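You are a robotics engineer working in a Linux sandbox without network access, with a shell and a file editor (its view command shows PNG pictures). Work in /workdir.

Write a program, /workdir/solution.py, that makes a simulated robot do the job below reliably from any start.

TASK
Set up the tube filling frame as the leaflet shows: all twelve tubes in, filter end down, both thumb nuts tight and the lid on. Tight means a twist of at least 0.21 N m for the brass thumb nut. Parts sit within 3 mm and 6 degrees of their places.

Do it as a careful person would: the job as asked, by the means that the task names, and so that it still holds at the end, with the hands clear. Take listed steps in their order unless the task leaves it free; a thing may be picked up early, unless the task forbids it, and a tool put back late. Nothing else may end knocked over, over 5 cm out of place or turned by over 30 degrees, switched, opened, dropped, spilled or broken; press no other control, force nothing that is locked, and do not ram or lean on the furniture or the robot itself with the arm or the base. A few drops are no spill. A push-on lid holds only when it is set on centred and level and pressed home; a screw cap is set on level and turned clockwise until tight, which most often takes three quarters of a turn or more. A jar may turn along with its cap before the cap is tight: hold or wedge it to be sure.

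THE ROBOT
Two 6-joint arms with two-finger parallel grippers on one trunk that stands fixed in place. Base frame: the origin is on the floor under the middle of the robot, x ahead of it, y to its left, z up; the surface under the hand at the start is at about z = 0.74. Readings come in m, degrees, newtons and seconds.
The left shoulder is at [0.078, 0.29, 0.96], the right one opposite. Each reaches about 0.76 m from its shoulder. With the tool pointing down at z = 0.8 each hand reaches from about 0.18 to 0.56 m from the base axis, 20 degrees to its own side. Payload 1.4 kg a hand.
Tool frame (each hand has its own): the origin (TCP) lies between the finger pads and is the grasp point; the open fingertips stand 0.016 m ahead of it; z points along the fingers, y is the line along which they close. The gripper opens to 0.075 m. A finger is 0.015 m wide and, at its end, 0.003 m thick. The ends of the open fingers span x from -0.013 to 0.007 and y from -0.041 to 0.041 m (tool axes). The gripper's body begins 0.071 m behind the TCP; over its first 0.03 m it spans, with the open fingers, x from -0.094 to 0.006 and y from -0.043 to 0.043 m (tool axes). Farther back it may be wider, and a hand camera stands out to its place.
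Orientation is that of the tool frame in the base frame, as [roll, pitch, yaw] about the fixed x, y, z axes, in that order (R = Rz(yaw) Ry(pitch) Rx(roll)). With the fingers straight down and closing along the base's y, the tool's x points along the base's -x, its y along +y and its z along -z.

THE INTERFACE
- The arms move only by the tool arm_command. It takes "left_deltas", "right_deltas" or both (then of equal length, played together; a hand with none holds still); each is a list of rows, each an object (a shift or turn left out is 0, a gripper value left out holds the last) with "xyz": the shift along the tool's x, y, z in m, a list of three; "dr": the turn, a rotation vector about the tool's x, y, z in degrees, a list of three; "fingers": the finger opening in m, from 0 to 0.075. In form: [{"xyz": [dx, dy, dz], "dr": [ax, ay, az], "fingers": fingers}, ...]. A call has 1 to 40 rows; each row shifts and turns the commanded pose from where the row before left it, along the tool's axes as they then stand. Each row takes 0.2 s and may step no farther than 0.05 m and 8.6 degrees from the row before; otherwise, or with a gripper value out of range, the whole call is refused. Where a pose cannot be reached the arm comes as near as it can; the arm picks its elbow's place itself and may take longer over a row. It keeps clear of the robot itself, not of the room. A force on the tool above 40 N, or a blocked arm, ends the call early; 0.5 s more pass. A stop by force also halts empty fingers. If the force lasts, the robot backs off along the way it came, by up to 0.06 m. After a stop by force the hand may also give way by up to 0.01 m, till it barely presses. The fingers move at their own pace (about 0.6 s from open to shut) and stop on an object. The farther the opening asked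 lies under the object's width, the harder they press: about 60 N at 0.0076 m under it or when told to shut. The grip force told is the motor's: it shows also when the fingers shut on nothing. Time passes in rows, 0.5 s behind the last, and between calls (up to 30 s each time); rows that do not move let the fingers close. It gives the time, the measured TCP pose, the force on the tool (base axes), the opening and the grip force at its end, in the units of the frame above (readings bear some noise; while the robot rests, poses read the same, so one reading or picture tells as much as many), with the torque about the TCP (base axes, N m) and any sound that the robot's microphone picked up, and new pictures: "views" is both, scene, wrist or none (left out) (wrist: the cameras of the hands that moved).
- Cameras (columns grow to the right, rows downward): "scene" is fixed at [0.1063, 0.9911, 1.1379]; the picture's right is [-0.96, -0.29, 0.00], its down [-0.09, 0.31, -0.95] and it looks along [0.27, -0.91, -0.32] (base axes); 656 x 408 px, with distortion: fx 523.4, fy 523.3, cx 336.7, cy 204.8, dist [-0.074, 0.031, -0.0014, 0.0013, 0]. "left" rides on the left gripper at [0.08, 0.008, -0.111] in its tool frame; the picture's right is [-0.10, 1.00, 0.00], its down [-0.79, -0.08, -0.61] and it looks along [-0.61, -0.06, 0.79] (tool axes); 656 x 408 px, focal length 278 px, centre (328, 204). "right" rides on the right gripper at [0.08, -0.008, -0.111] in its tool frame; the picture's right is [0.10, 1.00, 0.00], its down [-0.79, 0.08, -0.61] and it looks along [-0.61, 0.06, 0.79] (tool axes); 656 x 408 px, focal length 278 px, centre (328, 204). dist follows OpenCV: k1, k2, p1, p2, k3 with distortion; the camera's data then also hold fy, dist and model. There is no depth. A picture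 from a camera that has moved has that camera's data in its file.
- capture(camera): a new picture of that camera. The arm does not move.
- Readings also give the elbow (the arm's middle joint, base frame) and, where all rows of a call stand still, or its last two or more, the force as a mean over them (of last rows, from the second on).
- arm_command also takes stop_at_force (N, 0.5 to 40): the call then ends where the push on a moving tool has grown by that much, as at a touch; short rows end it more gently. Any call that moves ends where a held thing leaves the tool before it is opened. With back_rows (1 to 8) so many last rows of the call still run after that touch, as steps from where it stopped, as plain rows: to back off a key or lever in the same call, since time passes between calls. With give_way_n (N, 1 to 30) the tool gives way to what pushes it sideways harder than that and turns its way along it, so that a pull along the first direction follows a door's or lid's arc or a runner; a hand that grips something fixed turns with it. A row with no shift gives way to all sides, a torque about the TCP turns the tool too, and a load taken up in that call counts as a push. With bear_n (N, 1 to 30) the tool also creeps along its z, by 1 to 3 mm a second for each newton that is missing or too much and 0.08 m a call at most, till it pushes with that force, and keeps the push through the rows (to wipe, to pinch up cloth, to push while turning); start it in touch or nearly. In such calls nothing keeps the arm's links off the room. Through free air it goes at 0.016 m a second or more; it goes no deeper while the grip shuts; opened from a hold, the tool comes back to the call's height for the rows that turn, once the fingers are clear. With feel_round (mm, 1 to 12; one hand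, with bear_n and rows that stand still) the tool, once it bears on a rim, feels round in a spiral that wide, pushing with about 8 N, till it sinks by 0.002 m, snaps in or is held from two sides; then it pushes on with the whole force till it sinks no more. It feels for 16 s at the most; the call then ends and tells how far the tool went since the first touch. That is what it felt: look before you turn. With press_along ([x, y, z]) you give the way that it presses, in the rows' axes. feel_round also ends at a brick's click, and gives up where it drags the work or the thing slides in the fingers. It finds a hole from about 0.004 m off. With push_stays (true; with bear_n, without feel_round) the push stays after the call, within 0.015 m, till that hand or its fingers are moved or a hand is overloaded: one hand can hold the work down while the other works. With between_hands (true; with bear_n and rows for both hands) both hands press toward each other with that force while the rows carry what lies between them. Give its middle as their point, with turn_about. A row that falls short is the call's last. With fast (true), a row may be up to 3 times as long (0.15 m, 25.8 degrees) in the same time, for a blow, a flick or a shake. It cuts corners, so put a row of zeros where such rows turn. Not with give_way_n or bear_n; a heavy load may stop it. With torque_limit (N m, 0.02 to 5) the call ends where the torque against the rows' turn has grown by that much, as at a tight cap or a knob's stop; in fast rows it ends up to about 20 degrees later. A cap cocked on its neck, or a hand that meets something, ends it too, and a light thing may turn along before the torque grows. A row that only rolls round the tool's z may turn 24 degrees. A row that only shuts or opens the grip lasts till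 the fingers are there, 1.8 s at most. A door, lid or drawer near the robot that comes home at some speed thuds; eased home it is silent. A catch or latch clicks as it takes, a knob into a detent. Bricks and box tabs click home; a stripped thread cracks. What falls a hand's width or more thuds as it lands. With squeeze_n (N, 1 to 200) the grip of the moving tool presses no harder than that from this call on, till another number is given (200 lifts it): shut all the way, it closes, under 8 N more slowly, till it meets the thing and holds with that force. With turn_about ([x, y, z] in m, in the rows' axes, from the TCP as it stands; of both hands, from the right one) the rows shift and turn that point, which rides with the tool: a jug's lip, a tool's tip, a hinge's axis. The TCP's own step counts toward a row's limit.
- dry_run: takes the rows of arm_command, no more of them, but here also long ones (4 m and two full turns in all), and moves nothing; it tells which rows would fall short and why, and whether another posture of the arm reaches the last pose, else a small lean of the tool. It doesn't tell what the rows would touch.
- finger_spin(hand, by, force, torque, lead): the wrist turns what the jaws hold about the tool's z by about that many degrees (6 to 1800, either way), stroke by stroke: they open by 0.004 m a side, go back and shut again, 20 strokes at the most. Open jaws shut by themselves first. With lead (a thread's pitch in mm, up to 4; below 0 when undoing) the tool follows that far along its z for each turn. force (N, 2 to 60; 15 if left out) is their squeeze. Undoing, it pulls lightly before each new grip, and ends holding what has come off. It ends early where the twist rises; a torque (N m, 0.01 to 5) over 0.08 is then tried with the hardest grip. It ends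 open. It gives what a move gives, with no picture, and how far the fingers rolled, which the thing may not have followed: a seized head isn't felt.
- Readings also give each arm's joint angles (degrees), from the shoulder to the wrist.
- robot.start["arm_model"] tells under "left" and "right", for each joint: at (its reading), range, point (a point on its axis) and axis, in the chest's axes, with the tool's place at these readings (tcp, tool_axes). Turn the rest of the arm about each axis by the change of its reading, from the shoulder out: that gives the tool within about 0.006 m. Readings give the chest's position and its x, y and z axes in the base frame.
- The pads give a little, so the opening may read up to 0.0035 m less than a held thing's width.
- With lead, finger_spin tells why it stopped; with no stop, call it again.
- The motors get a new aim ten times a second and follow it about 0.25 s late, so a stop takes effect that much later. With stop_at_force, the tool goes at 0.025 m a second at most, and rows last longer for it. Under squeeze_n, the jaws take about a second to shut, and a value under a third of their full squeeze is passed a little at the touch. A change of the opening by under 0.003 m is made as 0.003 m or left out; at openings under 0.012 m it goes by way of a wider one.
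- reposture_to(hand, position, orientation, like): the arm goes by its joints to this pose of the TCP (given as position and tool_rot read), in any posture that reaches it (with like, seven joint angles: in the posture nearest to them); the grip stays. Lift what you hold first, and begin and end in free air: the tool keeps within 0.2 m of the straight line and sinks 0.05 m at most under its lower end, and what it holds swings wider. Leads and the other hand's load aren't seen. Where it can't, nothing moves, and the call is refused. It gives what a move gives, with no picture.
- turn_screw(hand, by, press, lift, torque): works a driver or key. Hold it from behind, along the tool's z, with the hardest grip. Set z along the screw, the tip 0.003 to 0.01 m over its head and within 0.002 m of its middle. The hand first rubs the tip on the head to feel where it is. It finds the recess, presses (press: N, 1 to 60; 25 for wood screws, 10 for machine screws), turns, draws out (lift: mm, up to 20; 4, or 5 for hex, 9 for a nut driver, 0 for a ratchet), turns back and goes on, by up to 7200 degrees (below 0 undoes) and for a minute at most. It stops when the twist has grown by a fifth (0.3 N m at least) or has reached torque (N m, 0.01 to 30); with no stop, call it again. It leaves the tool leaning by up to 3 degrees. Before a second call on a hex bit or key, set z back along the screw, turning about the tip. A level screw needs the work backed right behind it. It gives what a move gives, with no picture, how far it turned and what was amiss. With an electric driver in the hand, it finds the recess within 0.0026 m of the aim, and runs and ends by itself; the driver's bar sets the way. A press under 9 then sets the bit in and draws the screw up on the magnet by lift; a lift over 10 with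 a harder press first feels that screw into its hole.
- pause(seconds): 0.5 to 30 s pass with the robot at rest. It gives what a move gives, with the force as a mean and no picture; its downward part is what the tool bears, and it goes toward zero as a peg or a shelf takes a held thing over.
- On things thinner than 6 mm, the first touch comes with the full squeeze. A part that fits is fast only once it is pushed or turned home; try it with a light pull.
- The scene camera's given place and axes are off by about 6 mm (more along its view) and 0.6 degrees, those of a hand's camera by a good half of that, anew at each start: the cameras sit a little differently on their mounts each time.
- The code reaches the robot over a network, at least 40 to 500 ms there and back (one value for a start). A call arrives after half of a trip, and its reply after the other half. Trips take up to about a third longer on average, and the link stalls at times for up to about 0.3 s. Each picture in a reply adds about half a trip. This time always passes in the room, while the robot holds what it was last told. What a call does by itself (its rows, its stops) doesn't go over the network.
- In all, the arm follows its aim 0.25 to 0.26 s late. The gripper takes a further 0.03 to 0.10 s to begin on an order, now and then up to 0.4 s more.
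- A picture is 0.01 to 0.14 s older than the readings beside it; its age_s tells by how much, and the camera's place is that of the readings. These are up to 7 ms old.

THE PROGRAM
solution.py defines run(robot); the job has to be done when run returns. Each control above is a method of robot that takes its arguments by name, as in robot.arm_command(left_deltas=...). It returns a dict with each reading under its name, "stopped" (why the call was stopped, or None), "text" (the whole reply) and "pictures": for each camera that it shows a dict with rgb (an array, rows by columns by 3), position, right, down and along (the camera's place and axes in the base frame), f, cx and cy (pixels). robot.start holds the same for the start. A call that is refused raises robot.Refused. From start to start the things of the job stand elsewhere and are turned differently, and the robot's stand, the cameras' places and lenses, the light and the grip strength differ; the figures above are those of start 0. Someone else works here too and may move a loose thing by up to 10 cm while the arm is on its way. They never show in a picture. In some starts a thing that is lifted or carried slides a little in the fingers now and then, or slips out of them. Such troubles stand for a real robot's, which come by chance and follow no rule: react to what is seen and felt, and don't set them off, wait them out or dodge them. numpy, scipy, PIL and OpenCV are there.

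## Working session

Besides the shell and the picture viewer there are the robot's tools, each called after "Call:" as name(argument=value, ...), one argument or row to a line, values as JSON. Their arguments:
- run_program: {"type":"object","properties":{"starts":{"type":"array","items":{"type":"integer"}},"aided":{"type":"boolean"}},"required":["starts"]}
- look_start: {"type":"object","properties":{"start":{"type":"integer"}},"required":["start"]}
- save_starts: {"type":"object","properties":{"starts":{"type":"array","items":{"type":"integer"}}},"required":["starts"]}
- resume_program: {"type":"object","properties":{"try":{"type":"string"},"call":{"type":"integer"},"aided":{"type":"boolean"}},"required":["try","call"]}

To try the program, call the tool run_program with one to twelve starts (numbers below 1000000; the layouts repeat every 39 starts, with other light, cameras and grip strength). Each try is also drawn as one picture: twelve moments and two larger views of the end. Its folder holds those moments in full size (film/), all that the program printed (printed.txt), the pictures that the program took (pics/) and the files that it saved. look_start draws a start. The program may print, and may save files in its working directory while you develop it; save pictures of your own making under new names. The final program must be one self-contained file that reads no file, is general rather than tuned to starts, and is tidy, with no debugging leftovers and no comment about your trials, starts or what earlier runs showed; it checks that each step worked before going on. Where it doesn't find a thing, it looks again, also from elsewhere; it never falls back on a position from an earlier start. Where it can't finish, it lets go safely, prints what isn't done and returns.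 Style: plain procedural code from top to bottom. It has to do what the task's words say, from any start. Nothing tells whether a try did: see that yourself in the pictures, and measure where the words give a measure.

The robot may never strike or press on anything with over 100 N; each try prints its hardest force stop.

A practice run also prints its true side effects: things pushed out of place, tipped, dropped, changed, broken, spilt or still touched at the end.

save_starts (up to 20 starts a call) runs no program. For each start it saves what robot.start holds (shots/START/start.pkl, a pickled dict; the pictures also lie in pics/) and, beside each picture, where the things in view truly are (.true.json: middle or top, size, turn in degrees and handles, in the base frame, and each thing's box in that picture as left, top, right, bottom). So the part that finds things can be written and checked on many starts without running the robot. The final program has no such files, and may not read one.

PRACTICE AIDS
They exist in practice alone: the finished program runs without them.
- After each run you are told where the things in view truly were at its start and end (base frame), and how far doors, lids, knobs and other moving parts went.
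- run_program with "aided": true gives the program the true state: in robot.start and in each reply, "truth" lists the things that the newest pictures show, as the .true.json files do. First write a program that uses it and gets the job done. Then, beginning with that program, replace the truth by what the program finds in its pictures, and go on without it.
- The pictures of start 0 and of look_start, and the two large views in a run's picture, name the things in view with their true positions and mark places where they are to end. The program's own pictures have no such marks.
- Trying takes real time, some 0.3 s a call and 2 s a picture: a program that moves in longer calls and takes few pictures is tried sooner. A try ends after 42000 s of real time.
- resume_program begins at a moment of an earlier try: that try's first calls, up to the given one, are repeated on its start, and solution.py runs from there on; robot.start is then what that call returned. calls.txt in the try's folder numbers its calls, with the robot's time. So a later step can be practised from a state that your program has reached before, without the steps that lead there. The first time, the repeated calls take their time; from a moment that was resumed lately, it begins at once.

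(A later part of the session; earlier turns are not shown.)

Call:
run_program(
  starts=[1136,1140,1141,1142,1144,1145,1146,1149,1150,1152,1154,1155],
)

```text
start 1136: the program ran to its end; ended at 1808 s after 804 calls; force stops 0; side effects: none; picture: runs/058_start1136/film.png
truly, at the start (base frame, m): filling frame base middle [0.531, 0.081, 0.816], turned -166.0 degrees; red rubber pad middle [0.657, 0.51, 0.744], turned 90.0 degrees; white tube block middle [0.504, 0.439, 0.755], turned -101.0 degrees; cork-tipped tube middle [0.398, 0.521, 0.796], turned -97.0 degrees; cork-tipped tube middle [0.394, 0.489, 0.796], turned -97.0 degrees; cork-tipped tube middle [0.39, 0.458, 0.796], turned -97.0 degrees; cork-tipped tube middle [0.386, 0.426, 0.796], turned -97.0 degrees; cork-tipped tube middle [0.382, 0.394, 0.796], turned -97.0 degrees; cork-tipped tube middle [0.378, 0.362, 0.796], turned -97.0 degrees; cork-tipped tube middle [0.362, 0.526, 0.796], turned -97.0 degrees; cork-tipped tube middle [0.358, 0.494, 0.796], turned -97.0 degrees; cork-tipped tube middle [0.354, 0.462, 0.796], turned -97.0 degrees; cork-tipped tube middle [0.35, 0.43, 0.796], turned -97.0 degrees; cork-tipped tube middle [0.346, 0.399, 0.796], turned -97.0 degrees; cork-tipped tube middle [0.342, 0.367, 0.796], turned -97.0 degrees; black sleeve middle [0.429, 0.202, 0.775], turned -142.0 degrees
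truly, at the end (base frame, m): filling frame base middle [0.427, 0.096, 0.816], turned -173.0 degrees; red rubber pad middle [0.427, 0.096, 0.76], turned 7.0 degrees; white tube block middle [0.427, 0.096, 0.779], turned -173.0 degrees; cork-tipped tube middle [0.356, 0.102, 0.814], turned -128.0 degrees; cork-tipped tube middle [0.359, 0.074, 0.814], turned -113.0 degrees; cork-tipped tube middle [0.387, 0.077, 0.814], turned -113.0 degrees; cork-tipped tube middle [0.415, 0.08, 0.814], turned -115.0 degrees; cork-tipped tube middle [0.442, 0.084, 0.814], turned -101.0 degrees; cork-tipped tube middle [0.467, 0.115, 0.814], turned -98.0 degrees; cork-tipped tube middle [0.383, 0.105, 0.814], turned -158.0 degrees; cork-tipped tube middle [0.411, 0.108, 0.814], turned -83.0 degrees; cork-tipped tube middle [0.439, 0.112, 0.814], turned 173.0 degrees; cork-tipped tube middle [0.471, 0.087, 0.814], turned -98.0 degrees; cork-tipped tube middle [0.494, 0.118, 0.814], turned -173.0 degrees; cork-tipped tube middle [0.498, 0.09, 0.814], turned -128.0 degrees; black sleeve middle [0.315, 0.083, 0.829], turned -176.0 degrees
done to ['lid'] 804 calls 1808 s 81 cpu 1 retries 367 MB

start 1140: the program ran to its end; ended at 1929 s after 775 calls; force stops 0; side effects: none; picture: runs/058_start1140/film.png
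truly, at the start (base frame, m): filling frame base middle [0.5, 0.003, 0.816], turned -100.0 degrees; red rubber pad middle [0.587, 0.328, 0.744], turned -82.0 degrees; white tube block middle [0.447, 0.29, 0.755], turned -84.0 degrees; cork-tipped tube middle [0.308, 0.383, 0.796], turned -84.0 degrees; cork-tipped tube middle [0.311, 0.351, 0.796], turned -84.0 degrees; cork-tipped tube middle [0.314, 0.319, 0.796], turned -84.0 degrees; cork-tipped tube middle [0.317, 0.287, 0.796], turned -84.0 degrees; cork-tipped tube middle [0.32, 0.255, 0.796], turned -84.0 degrees; cork-tipped tube middle [0.323, 0.223, 0.796], turned -84.0 degrees; cork-tipped tube middle [0.272, 0.379, 0.796], turned -84.0 degrees; cork-tipped tube middle [0.275, 0.347, 0.796], turned -84.0 degrees; cork-tipped tube middle [0.278, 0.315, 0.796], turned -84.0 degrees; cork-tipped tube middle [0.281, 0.284, 0.796], turned -84.0 degrees; cork-tipped tube middle [0.284, 0.252, 0.796], turned -84.0 degrees; cork-tipped tube middle [0.287, 0.22, 0.796], turned -84.0 degrees; black sleeve middle [0.296, -0.202, 0.775], turned 42.0 degrees
truly, at the end (base frame, m): filling frame base middle [0.375, 0.007, 0.816], turned -149.0 degrees; red rubber pad middle [0.375, 0.007, 0.76], turned -149.0 degrees; white tube block middle [0.374, 0.007, 0.779], turned -149.0 degrees; cork-tipped tube middle [0.355, 0.012, 0.814], turned -162.0 degrees; cork-tipped tube middle [0.322, -0.041, 0.814], turned -148.0 degrees; cork-tipped tube middle [0.403, 0.041, 0.814], turned -134.0 degrees; cork-tipped tube middle [0.379, 0.026, 0.814], turned -151.0 degrees; cork-tipped tube middle [0.331, -0.002, 0.814], turned -150.0 degrees; cork-tipped tube middle [0.307, -0.017, 0.814], turned -134.0 degrees; cork-tipped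 tube middle [0.427, 0.055, 0.814], turned -149.0 degrees; cork-tipped tube middle [0.418, 0.016, 0.814], turned -59.0 degrees; cork-tipped tube middle [0.441, 0.031, 0.814], turned -29.0 degrees; cork-tipped tube middle [0.394, 0.002, 0.814], turned 148.0 degrees; cork-tipped tube middle [0.369, -0.012, 0.814], turned -134.0 degrees; cork-tipped tube middle [0.346, -0.027, 0.814], turned -135.0 degrees; black sleeve middle [0.471, 0.064, 0.829], turned 69.0 degrees
done to ['lid'] 775 calls 1929 s 91 cpu 1 retries 365 MB

start 1141: the program ran to its end; ended at 1862 s after 818 calls; force stops 0; side effects: none; picture: runs/058_start1141/film.png
truly, at the start (base frame, m): filling frame base middle [0.515, -0.004, 0.816], turned -87.0 degrees; red rubber pad middle [0.656, 0.322, 0.744], turned 101.0 degrees; white tube block middle [0.479, 0.308, 0.755], turned -91.0 degrees; cork-tipped tube middle [0.351, 0.28, 0.796], turned -91.0 degrees; cork-tipped tube middle [0.35, 0.248, 0.796], turned -91.0 degrees; cork-tipped tube middle [0.35, 0.216, 0.796], turned -91.0 degrees; cork-tipped tube middle [0.349, 0.184, 0.796], turned -91.0 degrees; cork-tipped tube middle [0.348, 0.152, 0.796], turned -91.0 degrees; cork-tipped tube middle [0.348, 0.12, 0.796], turned -91.0 degrees; cork-tipped tube middle [0.315, 0.281, 0.796], turned -91.0 degrees; cork-tipped tube middle [0.314, 0.249, 0.796], turned -91.0 degrees; cork-tipped tube middle [0.314, 0.217, 0.796], turned -91.0 degrees; cork-tipped tube middle [0.313, 0.185, 0.796], turned -91.0 degrees; cork-tipped tube middle [0.312, 0.153, 0.796], turned -91.0 degrees; cork-tipped tube middle [0.312, 0.121, 0.796], turned -91.0 degrees; black sleeve middle [0.436, -0.061, 0.775], turned -76.0 degrees
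truly, at the end (base frame, m): filling frame base middle [0.404, -0.021, 0.816], turned -128.0 degrees; red rubber pad middle [0.404, -0.02, 0.76], turned 52.0 degrees; white tube block middle [0.404, -0.021, 0.779], turned 52.0 degrees; cork-tipped tube middle [0.44, 0.004, 0.814], turned -130.0 degrees; cork-tipped tube middle [0.35, -0.068, 0.814], turned -143.0 degrees; cork-tipped tube middle [0.367, -0.046, 0.814], turned -136.0 degrees; cork-tipped tube middle [0.401, -0.002, 0.814], turned -128.0 degrees; cork-tipped tube middle [0.418, 0.02, 0.814], turned -128.0 degrees; cork-tipped tube middle [0.435, 0.042, 0.814], turned -112.0 degrees; cork-tipped tube middle [0.372, -0.085, 0.814], turned -143.0 degrees; cork-tipped tube middle [0.389, -0.063, 0.814], turned -144.0 degrees; cork-tipped tube middle [0.406, -0.04, 0.814], turned -108.0 degrees; cork-tipped tube middle [0.423, -0.019, 0.814], turned -143.0 degrees; cork-tipped tube middle [0.384, -0.024, 0.814], turned -133.0 degrees; black sleeve middle [0.472, 0.068, 0.829], turned -70.0 degrees; black sleeve middle [0.336, -0.109, 0.829], turned 179.0 degrees
done to ['lid'] 818 calls 1862 s 88 cpu 0 retries 366 MB

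start 1142: the program ran to its end; ended at 1872 s after 792 calls; force stops 0; side effects: none; picture: runs/058_start1142/film.png
truly, at the start (base frame, m): filling frame base middle [0.521, 0.052, 0.816], turned -173.0 degrees; red rubber pad middle [0.61, 0.256, 0.744], turned -68.0 degrees; white tube block middle [0.486, 0.369, 0.755], turned -90.0 degrees; cork-tipped tube middle [0.403, 0.434, 0.796], turned -93.0 degrees; cork-tipped tube middle [0.398, 0.338, 0.796], turned -93.0 degrees; cork-tipped tube middle [0.396, 0.306, 0.796], turned -93.0 degrees; cork-tipped tube middle [0.395, 0.274, 0.796], turned -93.0 degrees; cork-tipped tube middle [0.367, 0.436, 0.796], turned -93.0 degrees; cork-tipped tube middle [0.364, 0.372, 0.796], turned -93.0 degrees; cork-tipped tube middle [0.362, 0.34, 0.796], turned -93.0 degrees; cork-tipped tube middle [0.361, 0.308, 0.796], turned -93.0 degrees; cork-tipped tube middle [0.359, 0.276, 0.796], turned -93.0 degrees; black sleeve middle [0.382, -0.231, 0.775], turned 75.0 degrees; black sleeve middle [0.44, -0.046, 0.775], turned -106.0 degrees; funnel tray middle [0.637, -0.206, 0.752], turned 103.0 degrees; yellow lid middle [0.506, -0.336, 0.755], turned -69.0 degrees
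truly, at the end (base frame, m): filling frame base middle [0.413, 0.059, 0.816], turned -147.0 degrees; red rubber pad middle [0.413, 0.059, 0.76], turned 33.0 degrees; white tube block middle [0.413, 0.059, 0.779], turned -147.0 degrees; cork-tipped tube middle [0.347, 0.032, 0.814], turned -177.0 degrees; cork-tipped tube middle [0.37, 0.047, 0.814], turned -146.0 degrees; cork-tipped tube middle [0.394, 0.063, 0.814], turned -131.0 degrees; cork-tipped tube middle [0.362, 0.008, 0.814], turned -71.0 degrees; cork-tipped tube middle [0.417, 0.078, 0.814], turned -147.0 degrees; cork-tipped tube middle [0.386, 0.024, 0.814], turned -71.0 degrees; cork-tipped tube middle [0.44, 0.094, 0.814], turned -133.0 degrees; cork-tipped tube middle [0.409, 0.04, 0.814], turned -72.0 degrees; cork-tipped tube middle [0.433, 0.055, 0.814], turned -71.0 degrees; cork-tipped tube middle [0.464, 0.109, 0.814], turned -128.0 degrees; cork-tipped tube middle [0.456, 0.071, 0.814], turned -71.0 degrees; cork-tipped tube middle [0.479, 0.086, 0.814], turned -116.0 degrees; black sleeve middle [0.32, -0.003, 0.829], turned 110.0 degrees
done to ['lid'] 792 calls 1872 s 88 cpu 0 retries 369 MB

start 1144: the program ran to its end; ended at 1648 s after 732 calls; force stops 0; side effects: none; picture: runs/058_start1144/film.png
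truly, at the start (base frame, m): filling frame base middle [0.471, 0.208, 0.816], turned 11.0 degrees; red rubber pad middle [0.638, 0.475, 0.744], turned -92.0 degrees; white tube block middle [0.496, 0.498, 0.755], turned -98.0 degrees; cork-tipped tube middle [0.369, 0.531, 0.796], turned -75.0 degrees; cork-tipped tube middle [0.385, 0.469, 0.796], turned -75.0 degrees; cork-tipped tube middle [0.393, 0.438, 0.796], turned -75.0 degrees; cork-tipped tube middle [0.401, 0.407, 0.796], turned -75.0 degrees; cork-tipped tube middle [0.41, 0.376, 0.796], turned -75.0 degrees; cork-tipped tube middle [0.334, 0.522, 0.796], turned -75.0 degrees; cork-tipped tube middle [0.342, 0.491, 0.796], turned -75.0 degrees; cork-tipped tube middle [0.35, 0.46, 0.796], turned -75.0 degrees; cork-tipped tube middle [0.358, 0.429, 0.796], turned -75.0 degrees; cork-tipped tube middle [0.367, 0.398, 0.796], turned -75.0 degrees; cork-tipped tube middle [0.375, 0.367, 0.796], turned -75.0 degrees; black sleeve middle [0.674, 0.072, 0.775], turned 93.0 degrees; black sleeve middle [0.463, 0.078, 0.775], turned -158.0 degrees
truly, at the end (base frame, m): filling frame base middle [0.427, 0.235, 0.816], turned 0.0 degrees; red rubber pad middle [0.426, 0.235, 0.76], turned -180.0 degrees; white tube block middle [0.427, 0.235, 0.779], turned -180.0 degrees; cork-tipped tube middle [0.356, 0.249, 0.814], turned -120.0 degrees; cork-tipped tube middle [0.357, 0.22, 0.814], turned -114.0 degrees; cork-tipped tube middle [0.384, 0.248, 0.814], turned -97.0 degrees; cork-tipped tube middle [0.385, 0.221, 0.814], turned -105.0 degrees; cork-tipped tube middle [0.412, 0.249, 0.814], turned -90.0 degrees; cork-tipped tube middle [0.412, 0.221, 0.814], turned -106.0 degrees; cork-tipped tube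 middle [0.441, 0.249, 0.814], turned -90.0 degrees; cork-tipped tube middle [0.44, 0.221, 0.814], turned -92.0 degrees; cork-tipped tube middle [0.468, 0.249, 0.814], turned -89.0 degrees; cork-tipped tube middle [0.469, 0.221, 0.814], turned -105.0 degrees; cork-tipped tube middle [0.497, 0.249, 0.814], turned -84.0 degrees; cork-tipped tube middle [0.496, 0.221, 0.814], turned -90.0 degrees; black sleeve middle [0.314, 0.234, 0.829], turned 58.0 degrees
done to ['lid'] 732 calls 1648 s 84 cpu 0 retries 334 MB

start 1145: the program ran to its end; ended at 1821 s after 841 calls; force stops 0; side effects: none; picture: runs/058_start1145/film.png
truly, at the start (base frame, m): filling frame base middle [0.59, 0.1, 0.816], turned -105.0 degrees; red rubber pad middle [0.779, 0.487, 0.744], turned 137.0 degrees; white tube block middle [0.593, 0.438, 0.755], turned -84.0 degrees; cork-tipped tube middle [0.47, 0.469, 0.796], turned -79.0 degrees; cork-tipped tube middle [0.477, 0.438, 0.796], turned -79.0 degrees; cork-tipped tube middle [0.483, 0.406, 0.796], turned -79.0 degrees; cork-tipped tube middle [0.489, 0.375, 0.796], turned -79.0 degrees; cork-tipped tube middle [0.495, 0.344, 0.796], turned -79.0 degrees; cork-tipped tube middle [0.502, 0.312, 0.796], turned -79.0 degrees; cork-tipped tube middle [0.435, 0.462, 0.796], turned -79.0 degrees; cork-tipped tube middle [0.441, 0.431, 0.796], turned -79.0 degrees; cork-tipped tube middle [0.448, 0.399, 0.796], turned -79.0 degrees; cork-tipped tube middle [0.454, 0.368, 0.796], turned -79.0 degrees; cork-tipped tube middle [0.46, 0.337, 0.796], turned -79.0 degrees; cork-tipped tube middle [0.466, 0.305, 0.796], turned -79.0 degrees; black sleeve middle [0.507, -0.151, 0.775], turned -138.0 degrees
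truly, at the end (base frame, m): filling frame base middle [0.419, 0.061, 0.816], turned -93.0 degrees; red rubber pad middle [0.419, 0.06, 0.76], turned 87.0 degrees; white tube block middle [0.42, 0.061, 0.779], turned -93.0 degrees; cork-tipped tube middle [0.409, 0.132, 0.814], turned -108.0 degrees; cork-tipped tube middle [0.405, 0.048, 0.814], turned -93.0 degrees; cork-tipped tube middle [0.406, 0.076, 0.814], turned -107.0 degrees; cork-tipped tube middle [0.408, 0.104, 0.814], turned -78.0 degrees; cork-tipped tube middle [0.433, 0.046, 0.814], turned -123.0 degrees; cork-tipped tube middle [0.432, 0.018, 0.814], turned -167.0 degrees; cork-tipped tube middle [0.43, -0.01, 0.814], turned -127.0 degrees; cork-tipped tube middle [0.402, -0.008, 0.814], turned -108.0 degrees; cork-tipped tube middle [0.404, 0.02, 0.814], turned -108.0 degrees; black sleeve middle [0.413, -0.051, 0.829], turned -131.0 degrees; black sleeve middle [0.425, 0.173, 0.829], turned 144.0 degrees; funnel tray middle [0.419, 0.061, 0.877], turned -93.0 degrees; yellow lid middle [0.418, 0.06, 0.897], turned -93.0 degrees
done to ['lid'] 841 calls 1821 s 93 cpu 0 retries 348 MB

start 1146: the program ran to its end; ended at 1863 s after 737 calls; force stops 0; side effects: none; picture: runs/058_start1146/film.png
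truly, at the start (base frame, m): filling frame base middle [0.425, 0.064, 0.816], turned 19.0 degrees; red rubber pad middle [0.689, 0.278, 0.744], turned 73.0 degrees; white tube block middle [0.437, 0.376, 0.755], turned 92.0 degrees; cork-tipped tube middle [0.331, 0.355, 0.796], turned -81.0 degrees; cork-tipped tube middle [0.336, 0.324, 0.796], turned -81.0 degrees; cork-tipped tube middle [0.341, 0.292, 0.796], turned -81.0 degrees; cork-tipped tube middle [0.346, 0.261, 0.796], turned -81.0 degrees; cork-tipped tube middle [0.351, 0.229, 0.796], turned -81.0 degrees; cork-tipped tube middle [0.356, 0.197, 0.796], turned -81.0 degrees; cork-tipped tube middle [0.295, 0.35, 0.796], turned -81.0 degrees; cork-tipped tube middle [0.3, 0.318, 0.796], turned -81.0 degrees; cork-tipped tube middle [0.306, 0.287, 0.796], turned -81.0 degrees; cork-tipped tube middle [0.311, 0.255, 0.796], turned -81.0 degrees; cork-tipped tube middle [0.316, 0.223, 0.796], turned -81.0 degrees; cork-tipped tube middle [0.321, 0.192, 0.796], turned -81.0 degrees; black sleeve middle [0.519, -0.098, 0.775], turned 65.0 degrees
truly, at the end (base frame, m): filling frame base middle [0.384, 0.069, 0.816], turned 13.0 degrees; red rubber pad middle [0.383, 0.069, 0.76], turned 13.0 degrees; white tube block middle [0.384, 0.069, 0.779], turned 13.0 degrees; cork-tipped tube middle [0.394, 0.086, 0.814], turned -87.0 degrees; cork-tipped tube middle [0.373, 0.052, 0.814], turned -91.0 degrees; cork-tipped tube middle [0.367, 0.079, 0.814], turned -151.0 degrees; cork-tipped tube middle [0.319, 0.039, 0.814], turned -92.0 degrees; cork-tipped tube middle [0.339, 0.073, 0.814], turned -152.0 degrees; cork-tipped tube middle [0.312, 0.066, 0.814], turned -121.0 degrees; cork-tipped tube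 middle [0.455, 0.072, 0.814], turned -122.0 degrees; cork-tipped tube middle [0.449, 0.098, 0.814], turned -167.0 degrees; cork-tipped tube middle [0.428, 0.065, 0.814], turned -109.0 degrees; cork-tipped tube middle [0.401, 0.058, 0.814], turned -92.0 degrees; cork-tipped tube middle [0.421, 0.092, 0.814], turned -136.0 degrees; cork-tipped tube middle [0.346, 0.045, 0.814], turned -62.0 degrees; black sleeve middle [0.274, 0.043, 0.829], turned 97.0 degrees
done to ['lid'] 737 calls 1863 s 84 cpu 1 retries 348 MB

start 1149: the program ran to its end; ended at 1689 s after 694 calls; force stops 0; side effects: none; picture: runs/058_start1149/film.png
truly, at the start (base frame, m): filling frame base middle [0.566, 0.109, 0.816], turned -112.0 degrees; red rubber pad middle [0.557, 0.423, 0.744], turned 111.0 degrees; white tube block middle [0.435, 0.453, 0.755], turned -88.0 degrees; cork-tipped tube middle [0.318, 0.392, 0.796], turned -76.0 degrees; cork-tipped tube middle [0.326, 0.361, 0.796], turned -76.0 degrees; cork-tipped tube middle [0.334, 0.33, 0.796], turned -76.0 degrees; cork-tipped tube middle [0.342, 0.299, 0.796], turned -76.0 degrees; cork-tipped tube middle [0.349, 0.268, 0.796], turned -76.0 degrees; cork-tipped tube middle [0.357, 0.237, 0.796], turned -76.0 degrees; cork-tipped tube middle [0.283, 0.383, 0.796], turned -76.0 degrees; cork-tipped tube middle [0.291, 0.352, 0.796], turned -76.0 degrees; cork-tipped tube middle [0.299, 0.321, 0.796], turned -76.0 degrees; cork-tipped tube middle [0.307, 0.29, 0.796], turned -76.0 degrees; cork-tipped tube middle [0.315, 0.259, 0.796], turned -76.0 degrees; cork-tipped tube middle [0.323, 0.228, 0.796], turned -76.0 degrees; black sleeve middle [0.26, -0.081, 0.775], turned -121.0 degrees
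truly, at the end (base frame, m): filling frame base middle [0.376, 0.119, 0.816], turned -156.0 degrees; red rubber pad middle [0.376, 0.119, 0.76], turned 24.0 degrees; white tube block middle [0.376, 0.12, 0.779], turned -156.0 degrees; cork-tipped tube middle [0.343, 0.09, 0.814], turned -96.0 degrees; cork-tipped tube middle [0.383, 0.138, 0.814], turned -66.0 degrees; cork-tipped tube middle [0.357, 0.127, 0.814], turned -141.0 degrees; cork-tipped tube middle [0.317, 0.079, 0.814], turned -66.0 degrees; cork-tipped tube middle [0.332, 0.116, 0.814], turned -146.0 degrees; cork-tipped tube middle [0.306, 0.105, 0.814], turned -111.0 degrees; cork-tipped tube middle [0.42, 0.123, 0.814], turned -81.0 degrees; cork-tipped tube middle [0.445, 0.135, 0.814], turned -111.0 degrees; cork-tipped tube middle [0.434, 0.161, 0.814], turned -155.0 degrees; cork-tipped tube middle [0.394, 0.112, 0.814], turned -89.0 degrees; cork-tipped tube middle [0.409, 0.149, 0.814], turned -156.0 degrees; cork-tipped tube middle [0.369, 0.101, 0.814], turned -52.0 degrees; black sleeve middle [0.274, 0.074, 0.829], turned -135.0 degrees
done to ['lid'] 694 calls 1689 s 87 cpu 1 retries 293 MB

start 1150: the program ran to its end; ended at 933 s after 496 calls; force stops 0; side effects: none; picture: runs/058_start1150/film.png
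truly, at the start (base frame, m): filling frame base middle [0.495, 0.028, 0.816], turned 47.0 degrees; red rubber pad middle [0.634, 0.331, 0.744], turned -103.0 degrees; white tube block middle [0.503, 0.334, 0.755], turned -98.0 degrees; cork-tipped tube middle [0.417, 0.357, 0.796], turned -91.0 degrees; cork-tipped tube middle [0.416, 0.325, 0.796], turned -91.0 degrees; cork-tipped tube middle [0.416, 0.293, 0.796], turned -91.0 degrees; cork-tipped tube middle [0.415, 0.261, 0.796], turned -91.0 degrees; cork-tipped tube middle [0.415, 0.229, 0.796], turned -91.0 degrees; cork-tipped tube middle [0.415, 0.197, 0.796], turned -91.0 degrees; cork-tipped tube middle [0.381, 0.358, 0.796], turned -91.0 degrees; cork-tipped tube middle [0.38, 0.326, 0.796], turned -91.0 degrees; cork-tipped tube middle [0.38, 0.294, 0.796], turned -91.0 degrees; cork-tipped tube middle [0.379, 0.262, 0.796], turned -91.0 degrees; cork-tipped tube middle [0.379, 0.23, 0.796], turned -91.0 degrees; cork-tipped tube middle [0.379, 0.198, 0.796], turned -91.0 degrees; black sleeve middle [0.614, -0.172, 0.775], turned 111.0 degrees
truly, at the end (base frame, m): filling frame base middle [0.421, 0.013, 0.816], turned 34.0 degrees; red rubber pad middle [0.421, 0.013, 0.76], turned -146.0 degrees; white tube block middle [0.42, 0.013, 0.779], turned 34.0 degrees; cork-tipped tube middle [0.378, 0.001, 0.814], turned -139.0 degrees; cork-tipped tube middle [0.424, 0.033, 0.814], turned -146.0 degrees; cork-tipped tube middle [0.447, 0.049, 0.814], turned -131.0 degrees; cork-tipped tube middle [0.371, -0.038, 0.814], turned -150.0 degrees; cork-tipped tube middle [0.401, 0.017, 0.814], turned -131.0 degrees; cork-tipped tube middle [0.355, -0.015, 0.814], turned -135.0 degrees; cork-tipped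 tube middle [0.417, -0.007, 0.814], turned -70.0 degrees; cork-tipped tube middle [0.44, 0.01, 0.814], turned -71.0 degrees; cork-tipped tube middle [0.486, 0.041, 0.814], turned -130.0 degrees; cork-tipped tube middle [0.463, 0.025, 0.814], turned -71.0 degrees; cork-tipped tube middle [0.47, 0.064, 0.814], turned -140.0 degrees; cork-tipped tube middle [0.394, -0.022, 0.814], turned 5.0 degrees; black sleeve middle [0.328, -0.051, 0.829], turned 147.0 degrees
FAILED the sleeve is out of reach
done to ['sleeve 1'] 496 calls 933 s 72 cpu 8 retries 368 MB

start 1152: the program ran to its end; ended at 948 s after 438 calls; force stops 0; side effects: none; picture: runs/058_start1152/film.png
truly, at the start (base frame, m): filling frame base middle [0.511, 0.142, 0.816], turned 157.0 degrees; red rubber pad middle [0.615, 0.406, 0.744], turned -85.0 degrees; white tube block middle [0.452, 0.441, 0.755], turned -80.0 degrees; cork-tipped tube middle [0.332, 0.419, 0.796], turned -97.0 degrees; cork-tipped tube middle [0.327, 0.388, 0.796], turned -97.0 degrees; cork-tipped tube middle [0.323, 0.356, 0.796], turned -97.0 degrees; cork-tipped tube middle [0.319, 0.324, 0.796], turned -97.0 degrees; cork-tipped tube middle [0.315, 0.292, 0.796], turned -97.0 degrees; cork-tipped tube middle [0.311, 0.261, 0.796], turned -97.0 degrees; cork-tipped tube middle [0.296, 0.424, 0.796], turned -97.0 degrees; cork-tipped tube middle [0.292, 0.392, 0.796], turned -97.0 degrees; cork-tipped tube middle [0.288, 0.36, 0.796], turned -97.0 degrees; cork-tipped tube middle [0.284, 0.329, 0.796], turned -97.0 degrees; cork-tipped tube middle [0.279, 0.297, 0.796], turned -97.0 degrees; cork-tipped tube middle [0.275, 0.265, 0.796], turned -97.0 degrees; black sleeve middle [0.302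, -0.04, 0.775], turned 45.0 degrees
truly, at the end (base frame, m): filling frame base middle [0.369, 0.109, 0.816], turned -179.0 degrees; red rubber pad middle [0.369, 0.109, 0.76], turned 1.0 degrees; white tube block middle [0.369, 0.109, 0.779], turned -179.0 degrees; cork-tipped tube middle [0.299, 0.122, 0.814], turned -134.0 degrees; cork-tipped tube middle [0.299, 0.095, 0.814], turned -134.0 degrees; cork-tipped tube middle [0.327, 0.122, 0.814], turned -115.0 degrees; cork-tipped tube middle [0.354, 0.123, 0.814], turned -133.0 degrees; cork-tipped tube middle [0.355, 0.095, 0.814], turned -104.0 degrees; cork-tipped tube middle [0.383, 0.123, 0.814], turned -105.0 degrees; cork-tipped tube middle [0.327, 0.095, 0.814], turned -132.0 degrees; cork-tipped tube middle [0.383, 0.096, 0.814], turned -119.0 degrees; cork-tipped tube middle [0.41, 0.124, 0.814], turned -103.0 degrees; cork-tipped tube middle [0.411, 0.096, 0.814], turned -103.0 degrees; cork-tipped tube middle [0.439, 0.124, 0.814], turned -30.0 degrees; cork-tipped tube middle [0.439, 0.097, 0.814], turned -59.0 degrees; black sleeve middle [0.481, 0.111, 0.829], turned 81.0 degrees
FAILED the sleeve is out of reach
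done to ['sleeve 1'] 438 calls 948 s 75 cpu 10 retries 351 MB

start 1154: the program ran to its end; ended at 1613 s after 751 calls; force stops 0; side effects: none; picture: runs/058_start1154/film.png
truly, at the start (base frame, m): filling frame base middle [0.364, -0.036, 0.816], turned 172.0 degrees; red rubber pad middle [0.584, 0.262, 0.744], turned 90.0 degrees; white tube block middle [0.456, 0.254, 0.755], turned -96.0 degrees; cork-tipped tube middle [0.325, 0.27, 0.796], turned -89.0 degrees; cork-tipped tube middle [0.326, 0.238, 0.796], turned -89.0 degrees; cork-tipped tube middle [0.327, 0.206, 0.796], turned -89.0 degrees; cork-tipped tube middle [0.327, 0.174, 0.796], turned -89.0 degrees; cork-tipped tube middle [0.328, 0.142, 0.796], turned -89.0 degrees; cork-tipped tube middle [0.328, 0.11, 0.796], turned -89.0 degrees; cork-tipped tube middle [0.289, 0.27, 0.796], turned -89.0 degrees; cork-tipped tube middle [0.29, 0.238, 0.796], turned -89.0 degrees; cork-tipped tube middle [0.291, 0.206, 0.796], turned -89.0 degrees; cork-tipped tube middle [0.291, 0.174, 0.796], turned -89.0 degrees; cork-tipped tube middle [0.292, 0.142, 0.796], turned -89.0 degrees; cork-tipped tube middle [0.292, 0.11, 0.796], turned -89.0 degrees; black sleeve middle [0.365, -0.305, 0.775], turned 100.0 degrees
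truly, at the end (base frame, m): filling frame base middle [0.364, -0.036, 0.816], turned 172.0 degrees; red rubber pad middle [0.364, -0.037, 0.76], turned 172.0 degrees; white tube block middle [0.364, -0.036, 0.779], turned 172.0 degrees; cork-tipped tube middle [0.376, -0.052, 0.814], turned -120.0 degrees; cork-tipped tube middle [0.38, -0.024, 0.814], turned -112.0 degrees; cork-tipped tube middle [0.352, -0.02, 0.814], turned -113.0 degrees; cork-tipped tube middle [0.321, -0.044, 0.814], turned -114.0 degrees; cork-tipped tube middle [0.325, -0.017, 0.814], turned -77.0 degrees; cork-tipped tube middle [0.297, -0.013, 0.814], turned -83.0 degrees; cork-tipped tube middle [0.432, -0.059, 0.814], turned -52.0 degrees; cork-tipped tube middle [0.436, -0.032, 0.814], turned -128.0 degrees; cork-tipped tube middle [0.404, -0.056, 0.814], turned -114.0 degrees; cork-tipped tube middle [0.408, -0.028, 0.814], turned -113.0 degrees; cork-tipped tube middle [0.348, -0.048, 0.814], turned -174.0 degrees; cork-tipped tube middle [0.293, -0.041, 0.814], turned -37.0 degrees; black sleeve middle [0.475, -0.051, 0.829], turned 146.0 degrees
done to ['lid'] 751 calls 1613 s 76 cpu 0 retries 296 MB

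start 1155: the program ran to its end; ended at 1772 s after 772 calls; force stops 0; side effects: none; picture: runs/058_start1155/film.png
truly, at the start (base frame, m): filling frame base middle [0.546, 0.114, 0.816], turned -71.0 degrees; red rubber pad middle [0.642, 0.476, 0.744], turned -96.0 degrees; white tube block middle [0.475, 0.494, 0.755], turned 105.0 degrees; cork-tipped tube middle [0.3, 0.39, 0.796], turned -77.0 degrees; cork-tipped tube middle [0.308, 0.359, 0.796], turned -77.0 degrees; cork-tipped tube middle [0.315, 0.328, 0.796], turned -77.0 degrees; cork-tipped tube middle [0.322, 0.297, 0.796], turned -77.0 degrees; cork-tipped tube middle [0.329, 0.266, 0.796], turned -77.0 degrees; cork-tipped tube middle [0.336, 0.234, 0.796], turned -77.0 degrees; cork-tipped tube middle [0.265, 0.382, 0.796], turned -77.0 degrees; cork-tipped tube middle [0.273, 0.351, 0.796], turned -77.0 degrees; cork-tipped tube middle [0.28, 0.32, 0.796], turned -77.0 degrees; cork-tipped tube middle [0.287, 0.289, 0.796], turned -77.0 degrees; cork-tipped tube middle [0.294, 0.257, 0.796], turned -77.0 degrees; cork-tipped tube middle [0.301, 0.226, 0.796], turned -77.0 degrees; black sleeve middle [0.389, 0.007, 0.775], turned 174.0 degrees
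truly, at the end (base frame, m): filling frame base middle [0.416, 0.106, 0.816], turned -125.0 degrees; red rubber pad middle [0.416, 0.106, 0.76], turned -125.0 degrees; white tube block middle [0.416, 0.106, 0.779], turned 55.0 degrees; cork-tipped tube middle [0.413, 0.126, 0.814], turned -141.0 degrees; cork-tipped tube middle [0.446, 0.172, 0.814], turned -126.0 degrees; cork-tipped tube middle [0.429, 0.148, 0.814], turned -111.0 degrees; cork-tipped tube middle [0.397, 0.103, 0.814], turned -110.0 degrees; cork-tipped tube middle [0.364, 0.058, 0.814], turned -111.0 degrees; cork-tipped tube middle [0.38, 0.08, 0.814], turned -5.0 degrees; cork-tipped tube middle [0.435, 0.11, 0.814], turned -96.0 degrees; cork-tipped tube middle [0.468, 0.155, 0.814], turned -22.0 degrees; cork-tipped tube middle [0.452, 0.132, 0.814], turned -144.0 degrees; cork-tipped tube middle [0.42, 0.087, 0.814], turned -127.0 degrees; cork-tipped tube middle [0.387, 0.041, 0.814], turned -126.0 degrees; cork-tipped tube middle [0.403, 0.064, 0.814], turned 160.0 degrees; black sleeve middle [0.352, 0.015, 0.829], turned 176.0 degrees
done to ['lid'] 772 calls 1772 s 92 cpu 1 retries 360 MB
```

```bash
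cd /workdir; ls; ls runs | tail -30
```

```text
chk.py
dev
pics
runs
shots
solution.py
src
start0
tab.py
truth.py
v
055_start1086
055_start1090
055_start1091
056_start1092
056_start1093
056_start1095
056_start1098
056_start1100
056_start1108
056_start1109
056_start1118
056_start1121
056_start1127
056_start1128
056_start1130
057_start1127
057_start1131
057_start1132
058_start1136
058_start1140
058_start1141
058_start1142
058_start1144
058_start1145
058_start1146
058_start1149
058_start1150
058_start1152
058_start1154
058_start1155
```

```bash
cd /workdir; tail -60 runs/058_start1150/trace.txt | cut -c1-260
```

```text
c432 p176 t803   pick right sleeve 1 (<4,4,56>,<4,4,56>)
c433 p177 t808     see r 3 bad:  
c436 p177 t814    grip right sleeve 1
c437 p177 t817     = None open 21.3 grip 16.5 F [-7.7, -2.9, 2.1] T [0.03, -0.07, -0.07]
c439 p178 t821     see r 2 bad:   held sleeve 1 ok [ 620.1 -162.7   89.9]
c439 p178 t821   put_in_frame right sleeve 1
c441 p179 t830     see r 16 bad: t6  held sleeve 1 ok [330.1 -46.4 181.8]
c442 p179 t832    thread right sleeve 1 <112,0,54>
c447 p180 t835      see r 12 bad: t6 t7 t9  held sleeve 1 ok [328.5 -44.5 154.9]
c447 p180 t835     watch_over right sleeve 1 <112,0,54>
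c448 p181 t839       see l 20 bad:   held sleeve 1 ok [328.8 -43.8 154.6]
c451 p182 t842      see r 13 bad: block  held sleeve 1 ok [330.8 -44.7 155.8]
c451 p182 t842      err sleeve [ 1.  -0.4  3.9] side 1.1 top 3.9 F [-2.6 -0.   0.4]
c452 p183 t845      see r 12 bad: block  held sleeve 1 ok [329.6 -46.  142.1]
c452 p183 t845     watch_over right sleeve 1 <112,0,54>
c453 p184 t845       see l 20 bad:   held sleeve 1 ok [330.1 -45.5 141.7]
c453 p184 t845      err sleeve [ -0.1  -0.4 -10.2] side 0.5 top -10.2 F [ 0.  -0.4  1. ]
c453 p184 t845     err sleeve [ -0.1  -0.4 -10.2] side 0.5 top -10.2 F [ 0.  -0.4  1. ]
c454 p184 t850    let_go right sleeve 1 base <330,-45,55> #6
c456 p185 t854      see r 14 bad: block 
c456 p185 t854  persist advance sleeve 2
c456 p185 t854   pick right sleeve 2 (<-7,4,68>,<-7,4,68>)
c457 p186 t859     see r 1 bad:  
c460 p186 t865    grip right sleeve 2
c461 p186 t868     = None open 21.3 grip 16.4 F [-1.6, -0.1, 2.3] T [-0.01, 0.13, -0.04]
c463 p186 t871      ! stopped in row 4 (right hand): the held thing left the tool; the commanded pose is now the measured one
c463 p186 t871    RAISE stopped in row 4 (right hand): the held thing left the tool; the comma
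c463 p186 t871   PRINT Trying again: stopped in row 4 (right hand): the h
c463 p186 t871   recover
c463 p186 t871    forget sleeve 2
c465 p186 t873   search sleeve 2
c466 p187 t876     see r 1 bad:  
c467 p188 t879     see r 1 bad:  
c467 p188 t879    detect (,) sleeve 2 [ 673.7 -208.4] 170
c467 p188 t879     = 0.78
c467 p188 t879    confirm sleeve 2
c468 p189 t882      see r 1 bad:  
c468 p189 t882   pick right tray (<2,1,25>,<2,1,25>)
c470 p190 t888     see r 3 bad:  
c473 p190 t894    grip right tray
c474 p190 t896     = None open 57.6 grip 54.9 F [-3.8, 0.9, 3.0] T [-0.08, 0.08, -0.15]
c476 p191 t899     see r 2 bad:   held tray ok [ 595.1 -342.5  105.2]
c476 p191 t899   put_on_table right tray {} #550
c477 p192 t906     see r 14 bad:   held tray ok [545.1 -98.1  94.4]
c482 p192 t913    let_go right tray None <543,-96,0> #6
c484 p193 t917      see r 11 bad: s2 
c484 p193 t917   PRINT Trying again: the sleeve is out of reach
c484 p193 t917   recover
c486 p193 t920   PRINT Trying again: the sleeve is out of reach
c486 p193 t920   recover
c488 p193 t923   PRINT Trying again: the sleeve is out of reach
c488 p193 t923   recover
c490 p193 t926   PRINT Trying again: the sleeve is out of reach
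c490 p193 t926   recover
c492 p193 t928   PRINT Trying again: the sleeve is out of reach
c492 p193 t928   recover
c494 p193 t931   PRINT Trying again: the sleeve is out of reach
c494 p193 t931   recover
c496 p193 t933   PRINT Trying again: the sleeve is out of reach
c496 p193 t933   RAISE the sleeve is out of reach
```

```bash
cd /workdir; tail -60 runs/058_start1152/trace.txt | cut -c1-260
```

```text
c380 p159 t845     see l 19 bad: block  held tube 11 ok [305.9 125.6 149.3]
c381 p159 t849    thread left tube 11 <-70,14,0>
c383 p160 t850      see l 16 bad:   held tube 11 ok [305.2 126.5  57.1]
c383 p160 t850     watch_over left tube 11 <-70,14,0>
c384 p161 t853       see r 19 bad:   held tube 11 ok [305.5 126.4  57.2]
c384 p161 t853      err tube [ 1.5 -0.   3.6] side 1.5 top 3.6 F [-2.7 -0.5 -0.5]
c385 p162 t856      see l 15 bad:   held tube 11 ok [304.3 127.   45.8]
c385 p162 t856     watch_over left tube 11 <-70,14,0>
c386 p163 t856       see r 19 bad:   held tube 11 ok [304.5 126.9  45.5]
c386 p163 t856      err tube [ 0.5 -0.2 -8.1] side 0.5 top -8.1 F [-0.4 -0.6  1.7]
c386 p163 t856     err tube [ 0.5 -0.2 -8.1] side 0.5 top -8.1 F [-0.4 -0.6  1.7]
c387 p163 t858    let_go left tube 11 block <304,127,24> #6
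c389 p164 t862      see l 19 bad:  
c389 p164 t862  persist advance sleeve 1
c389 p164 t862   pick left sleeve 1 (<4,4,55>,<4,4,55>)
c392 p165 t872     see l 6 bad: pad 
c396 p165 t879    grip left sleeve 1
c397 p165 t882     = None open 21.4 grip 17.1 F [-0.8, 0.9, 2.8] T [0.05, -0.02, 0.0]
c399 p166 t886     see l 6 bad: t6  held sleeve 1 ok [306.  -34.6  84.9]
c399 p166 t886   put_in_frame left sleeve 1
c400 p167 t891     see l 6 bad:   held sleeve 1 ok [487.3 114.5 177.7]
c401 p167 t894    thread left sleeve 1 <-112,0,54>
c406 p168 t897      see l 7 bad:   held sleeve 1 ok [487.5 117.9 154.6]
c406 p168 t897     watch_over left sleeve 1 <-112,0,54>
c407 p169 t903       see r 16 bad:   held sleeve 1 ok [486.6 118.5 154.5]
c407 p169 t903      err sleeve [-0.   0.6  2.7] side 0.6 top 2.7 F [3.9 0.5 0.3]
c408 p170 t905      see l 7 bad:   held sleeve 1 ok [485.3 119.1 150.2]
c408 p170 t905     watch_over left sleeve 1 <-112,0,54>
c409 p171 t905       see r 16 bad:   held sleeve 1 ok [484.6 119.4 150.9]
c409 p171 t905      err sleeve [-2.2  0.6 -0.9] side 2.3 top -0.9 F [ 1.3  0.5 11.9]
c413 p172 t910      see l 7 bad:   held sleeve 1 ok [487.8 117.9 155.2]
c413 p172 t910     watch_over left sleeve 1 <-112,0,54>
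c414 p173 t910       see r 16 bad:   held sleeve 1 ok [487.8 117.9 155. ]
c416 p174 t911      see l 7 bad:   held sleeve 1 ok [487.  118.3 155. ]
c419 p175 t913      see l 7 bad:   held sleeve 1 ok [487.8 117.8 155.2]
c419 p175 t913      err sleeve [1.3 0.4 3.4] side 1.4 top 3.4 F [-7.4  0.9 -2.2]
c420 p176 t916      see l 7 bad:   held sleeve 1 ok [487.8 117.6 144.2]
c420 p176 t916     watch_over left sleeve 1 <-112,0,54>
c421 p177 t916       see r 16 bad:   held sleeve 1 ok [487.4 117.8 144.5]
c421 p177 t916      err sleeve [ 0.9  0.3 -7.3] side 0.9 top -7.3 F [ 3.4 -0.1  1.1]
c421 p177 t916     err sleeve [ 0.9  0.3 -7.3] side 0.9 top -7.3 F [ 3.4 -0.1  1.1]
c422 p177 t922    let_go left sleeve 1 base <486,118,55> #6
c424 p178 t926      see l 7 bad:  
c424 p178 t926  persist advance sleeve 2
c424 p178 t926   PRINT Trying again: the sleeve is out of reach
c424 p178 t926   recover
c426 p178 t929   PRINT Trying again: the sleeve is out of reach
c426 p178 t929   recover
c428 p178 t932   PRINT Trying again: the sleeve is out of reach
c428 p178 t932   recover
c430 p178 t936   PRINT Trying again: the sleeve is out of reach
c430 p178 t936   recover
c432 p178 t939   PRINT Trying again: the sleeve is out of reach
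c432 p178 t939   recover
c434 p178 t942   PRINT Trying again: the sleeve is out of reach
c434 p178 t942   recover
c436 p178 t945   PRINT Trying again: the sleeve is out of reach
c436 p178 t945   recover
c438 p178 t948   PRINT Trying again: the sleeve is out of reach
c438 p178 t948   RAISE the sleeve is out of reach
```

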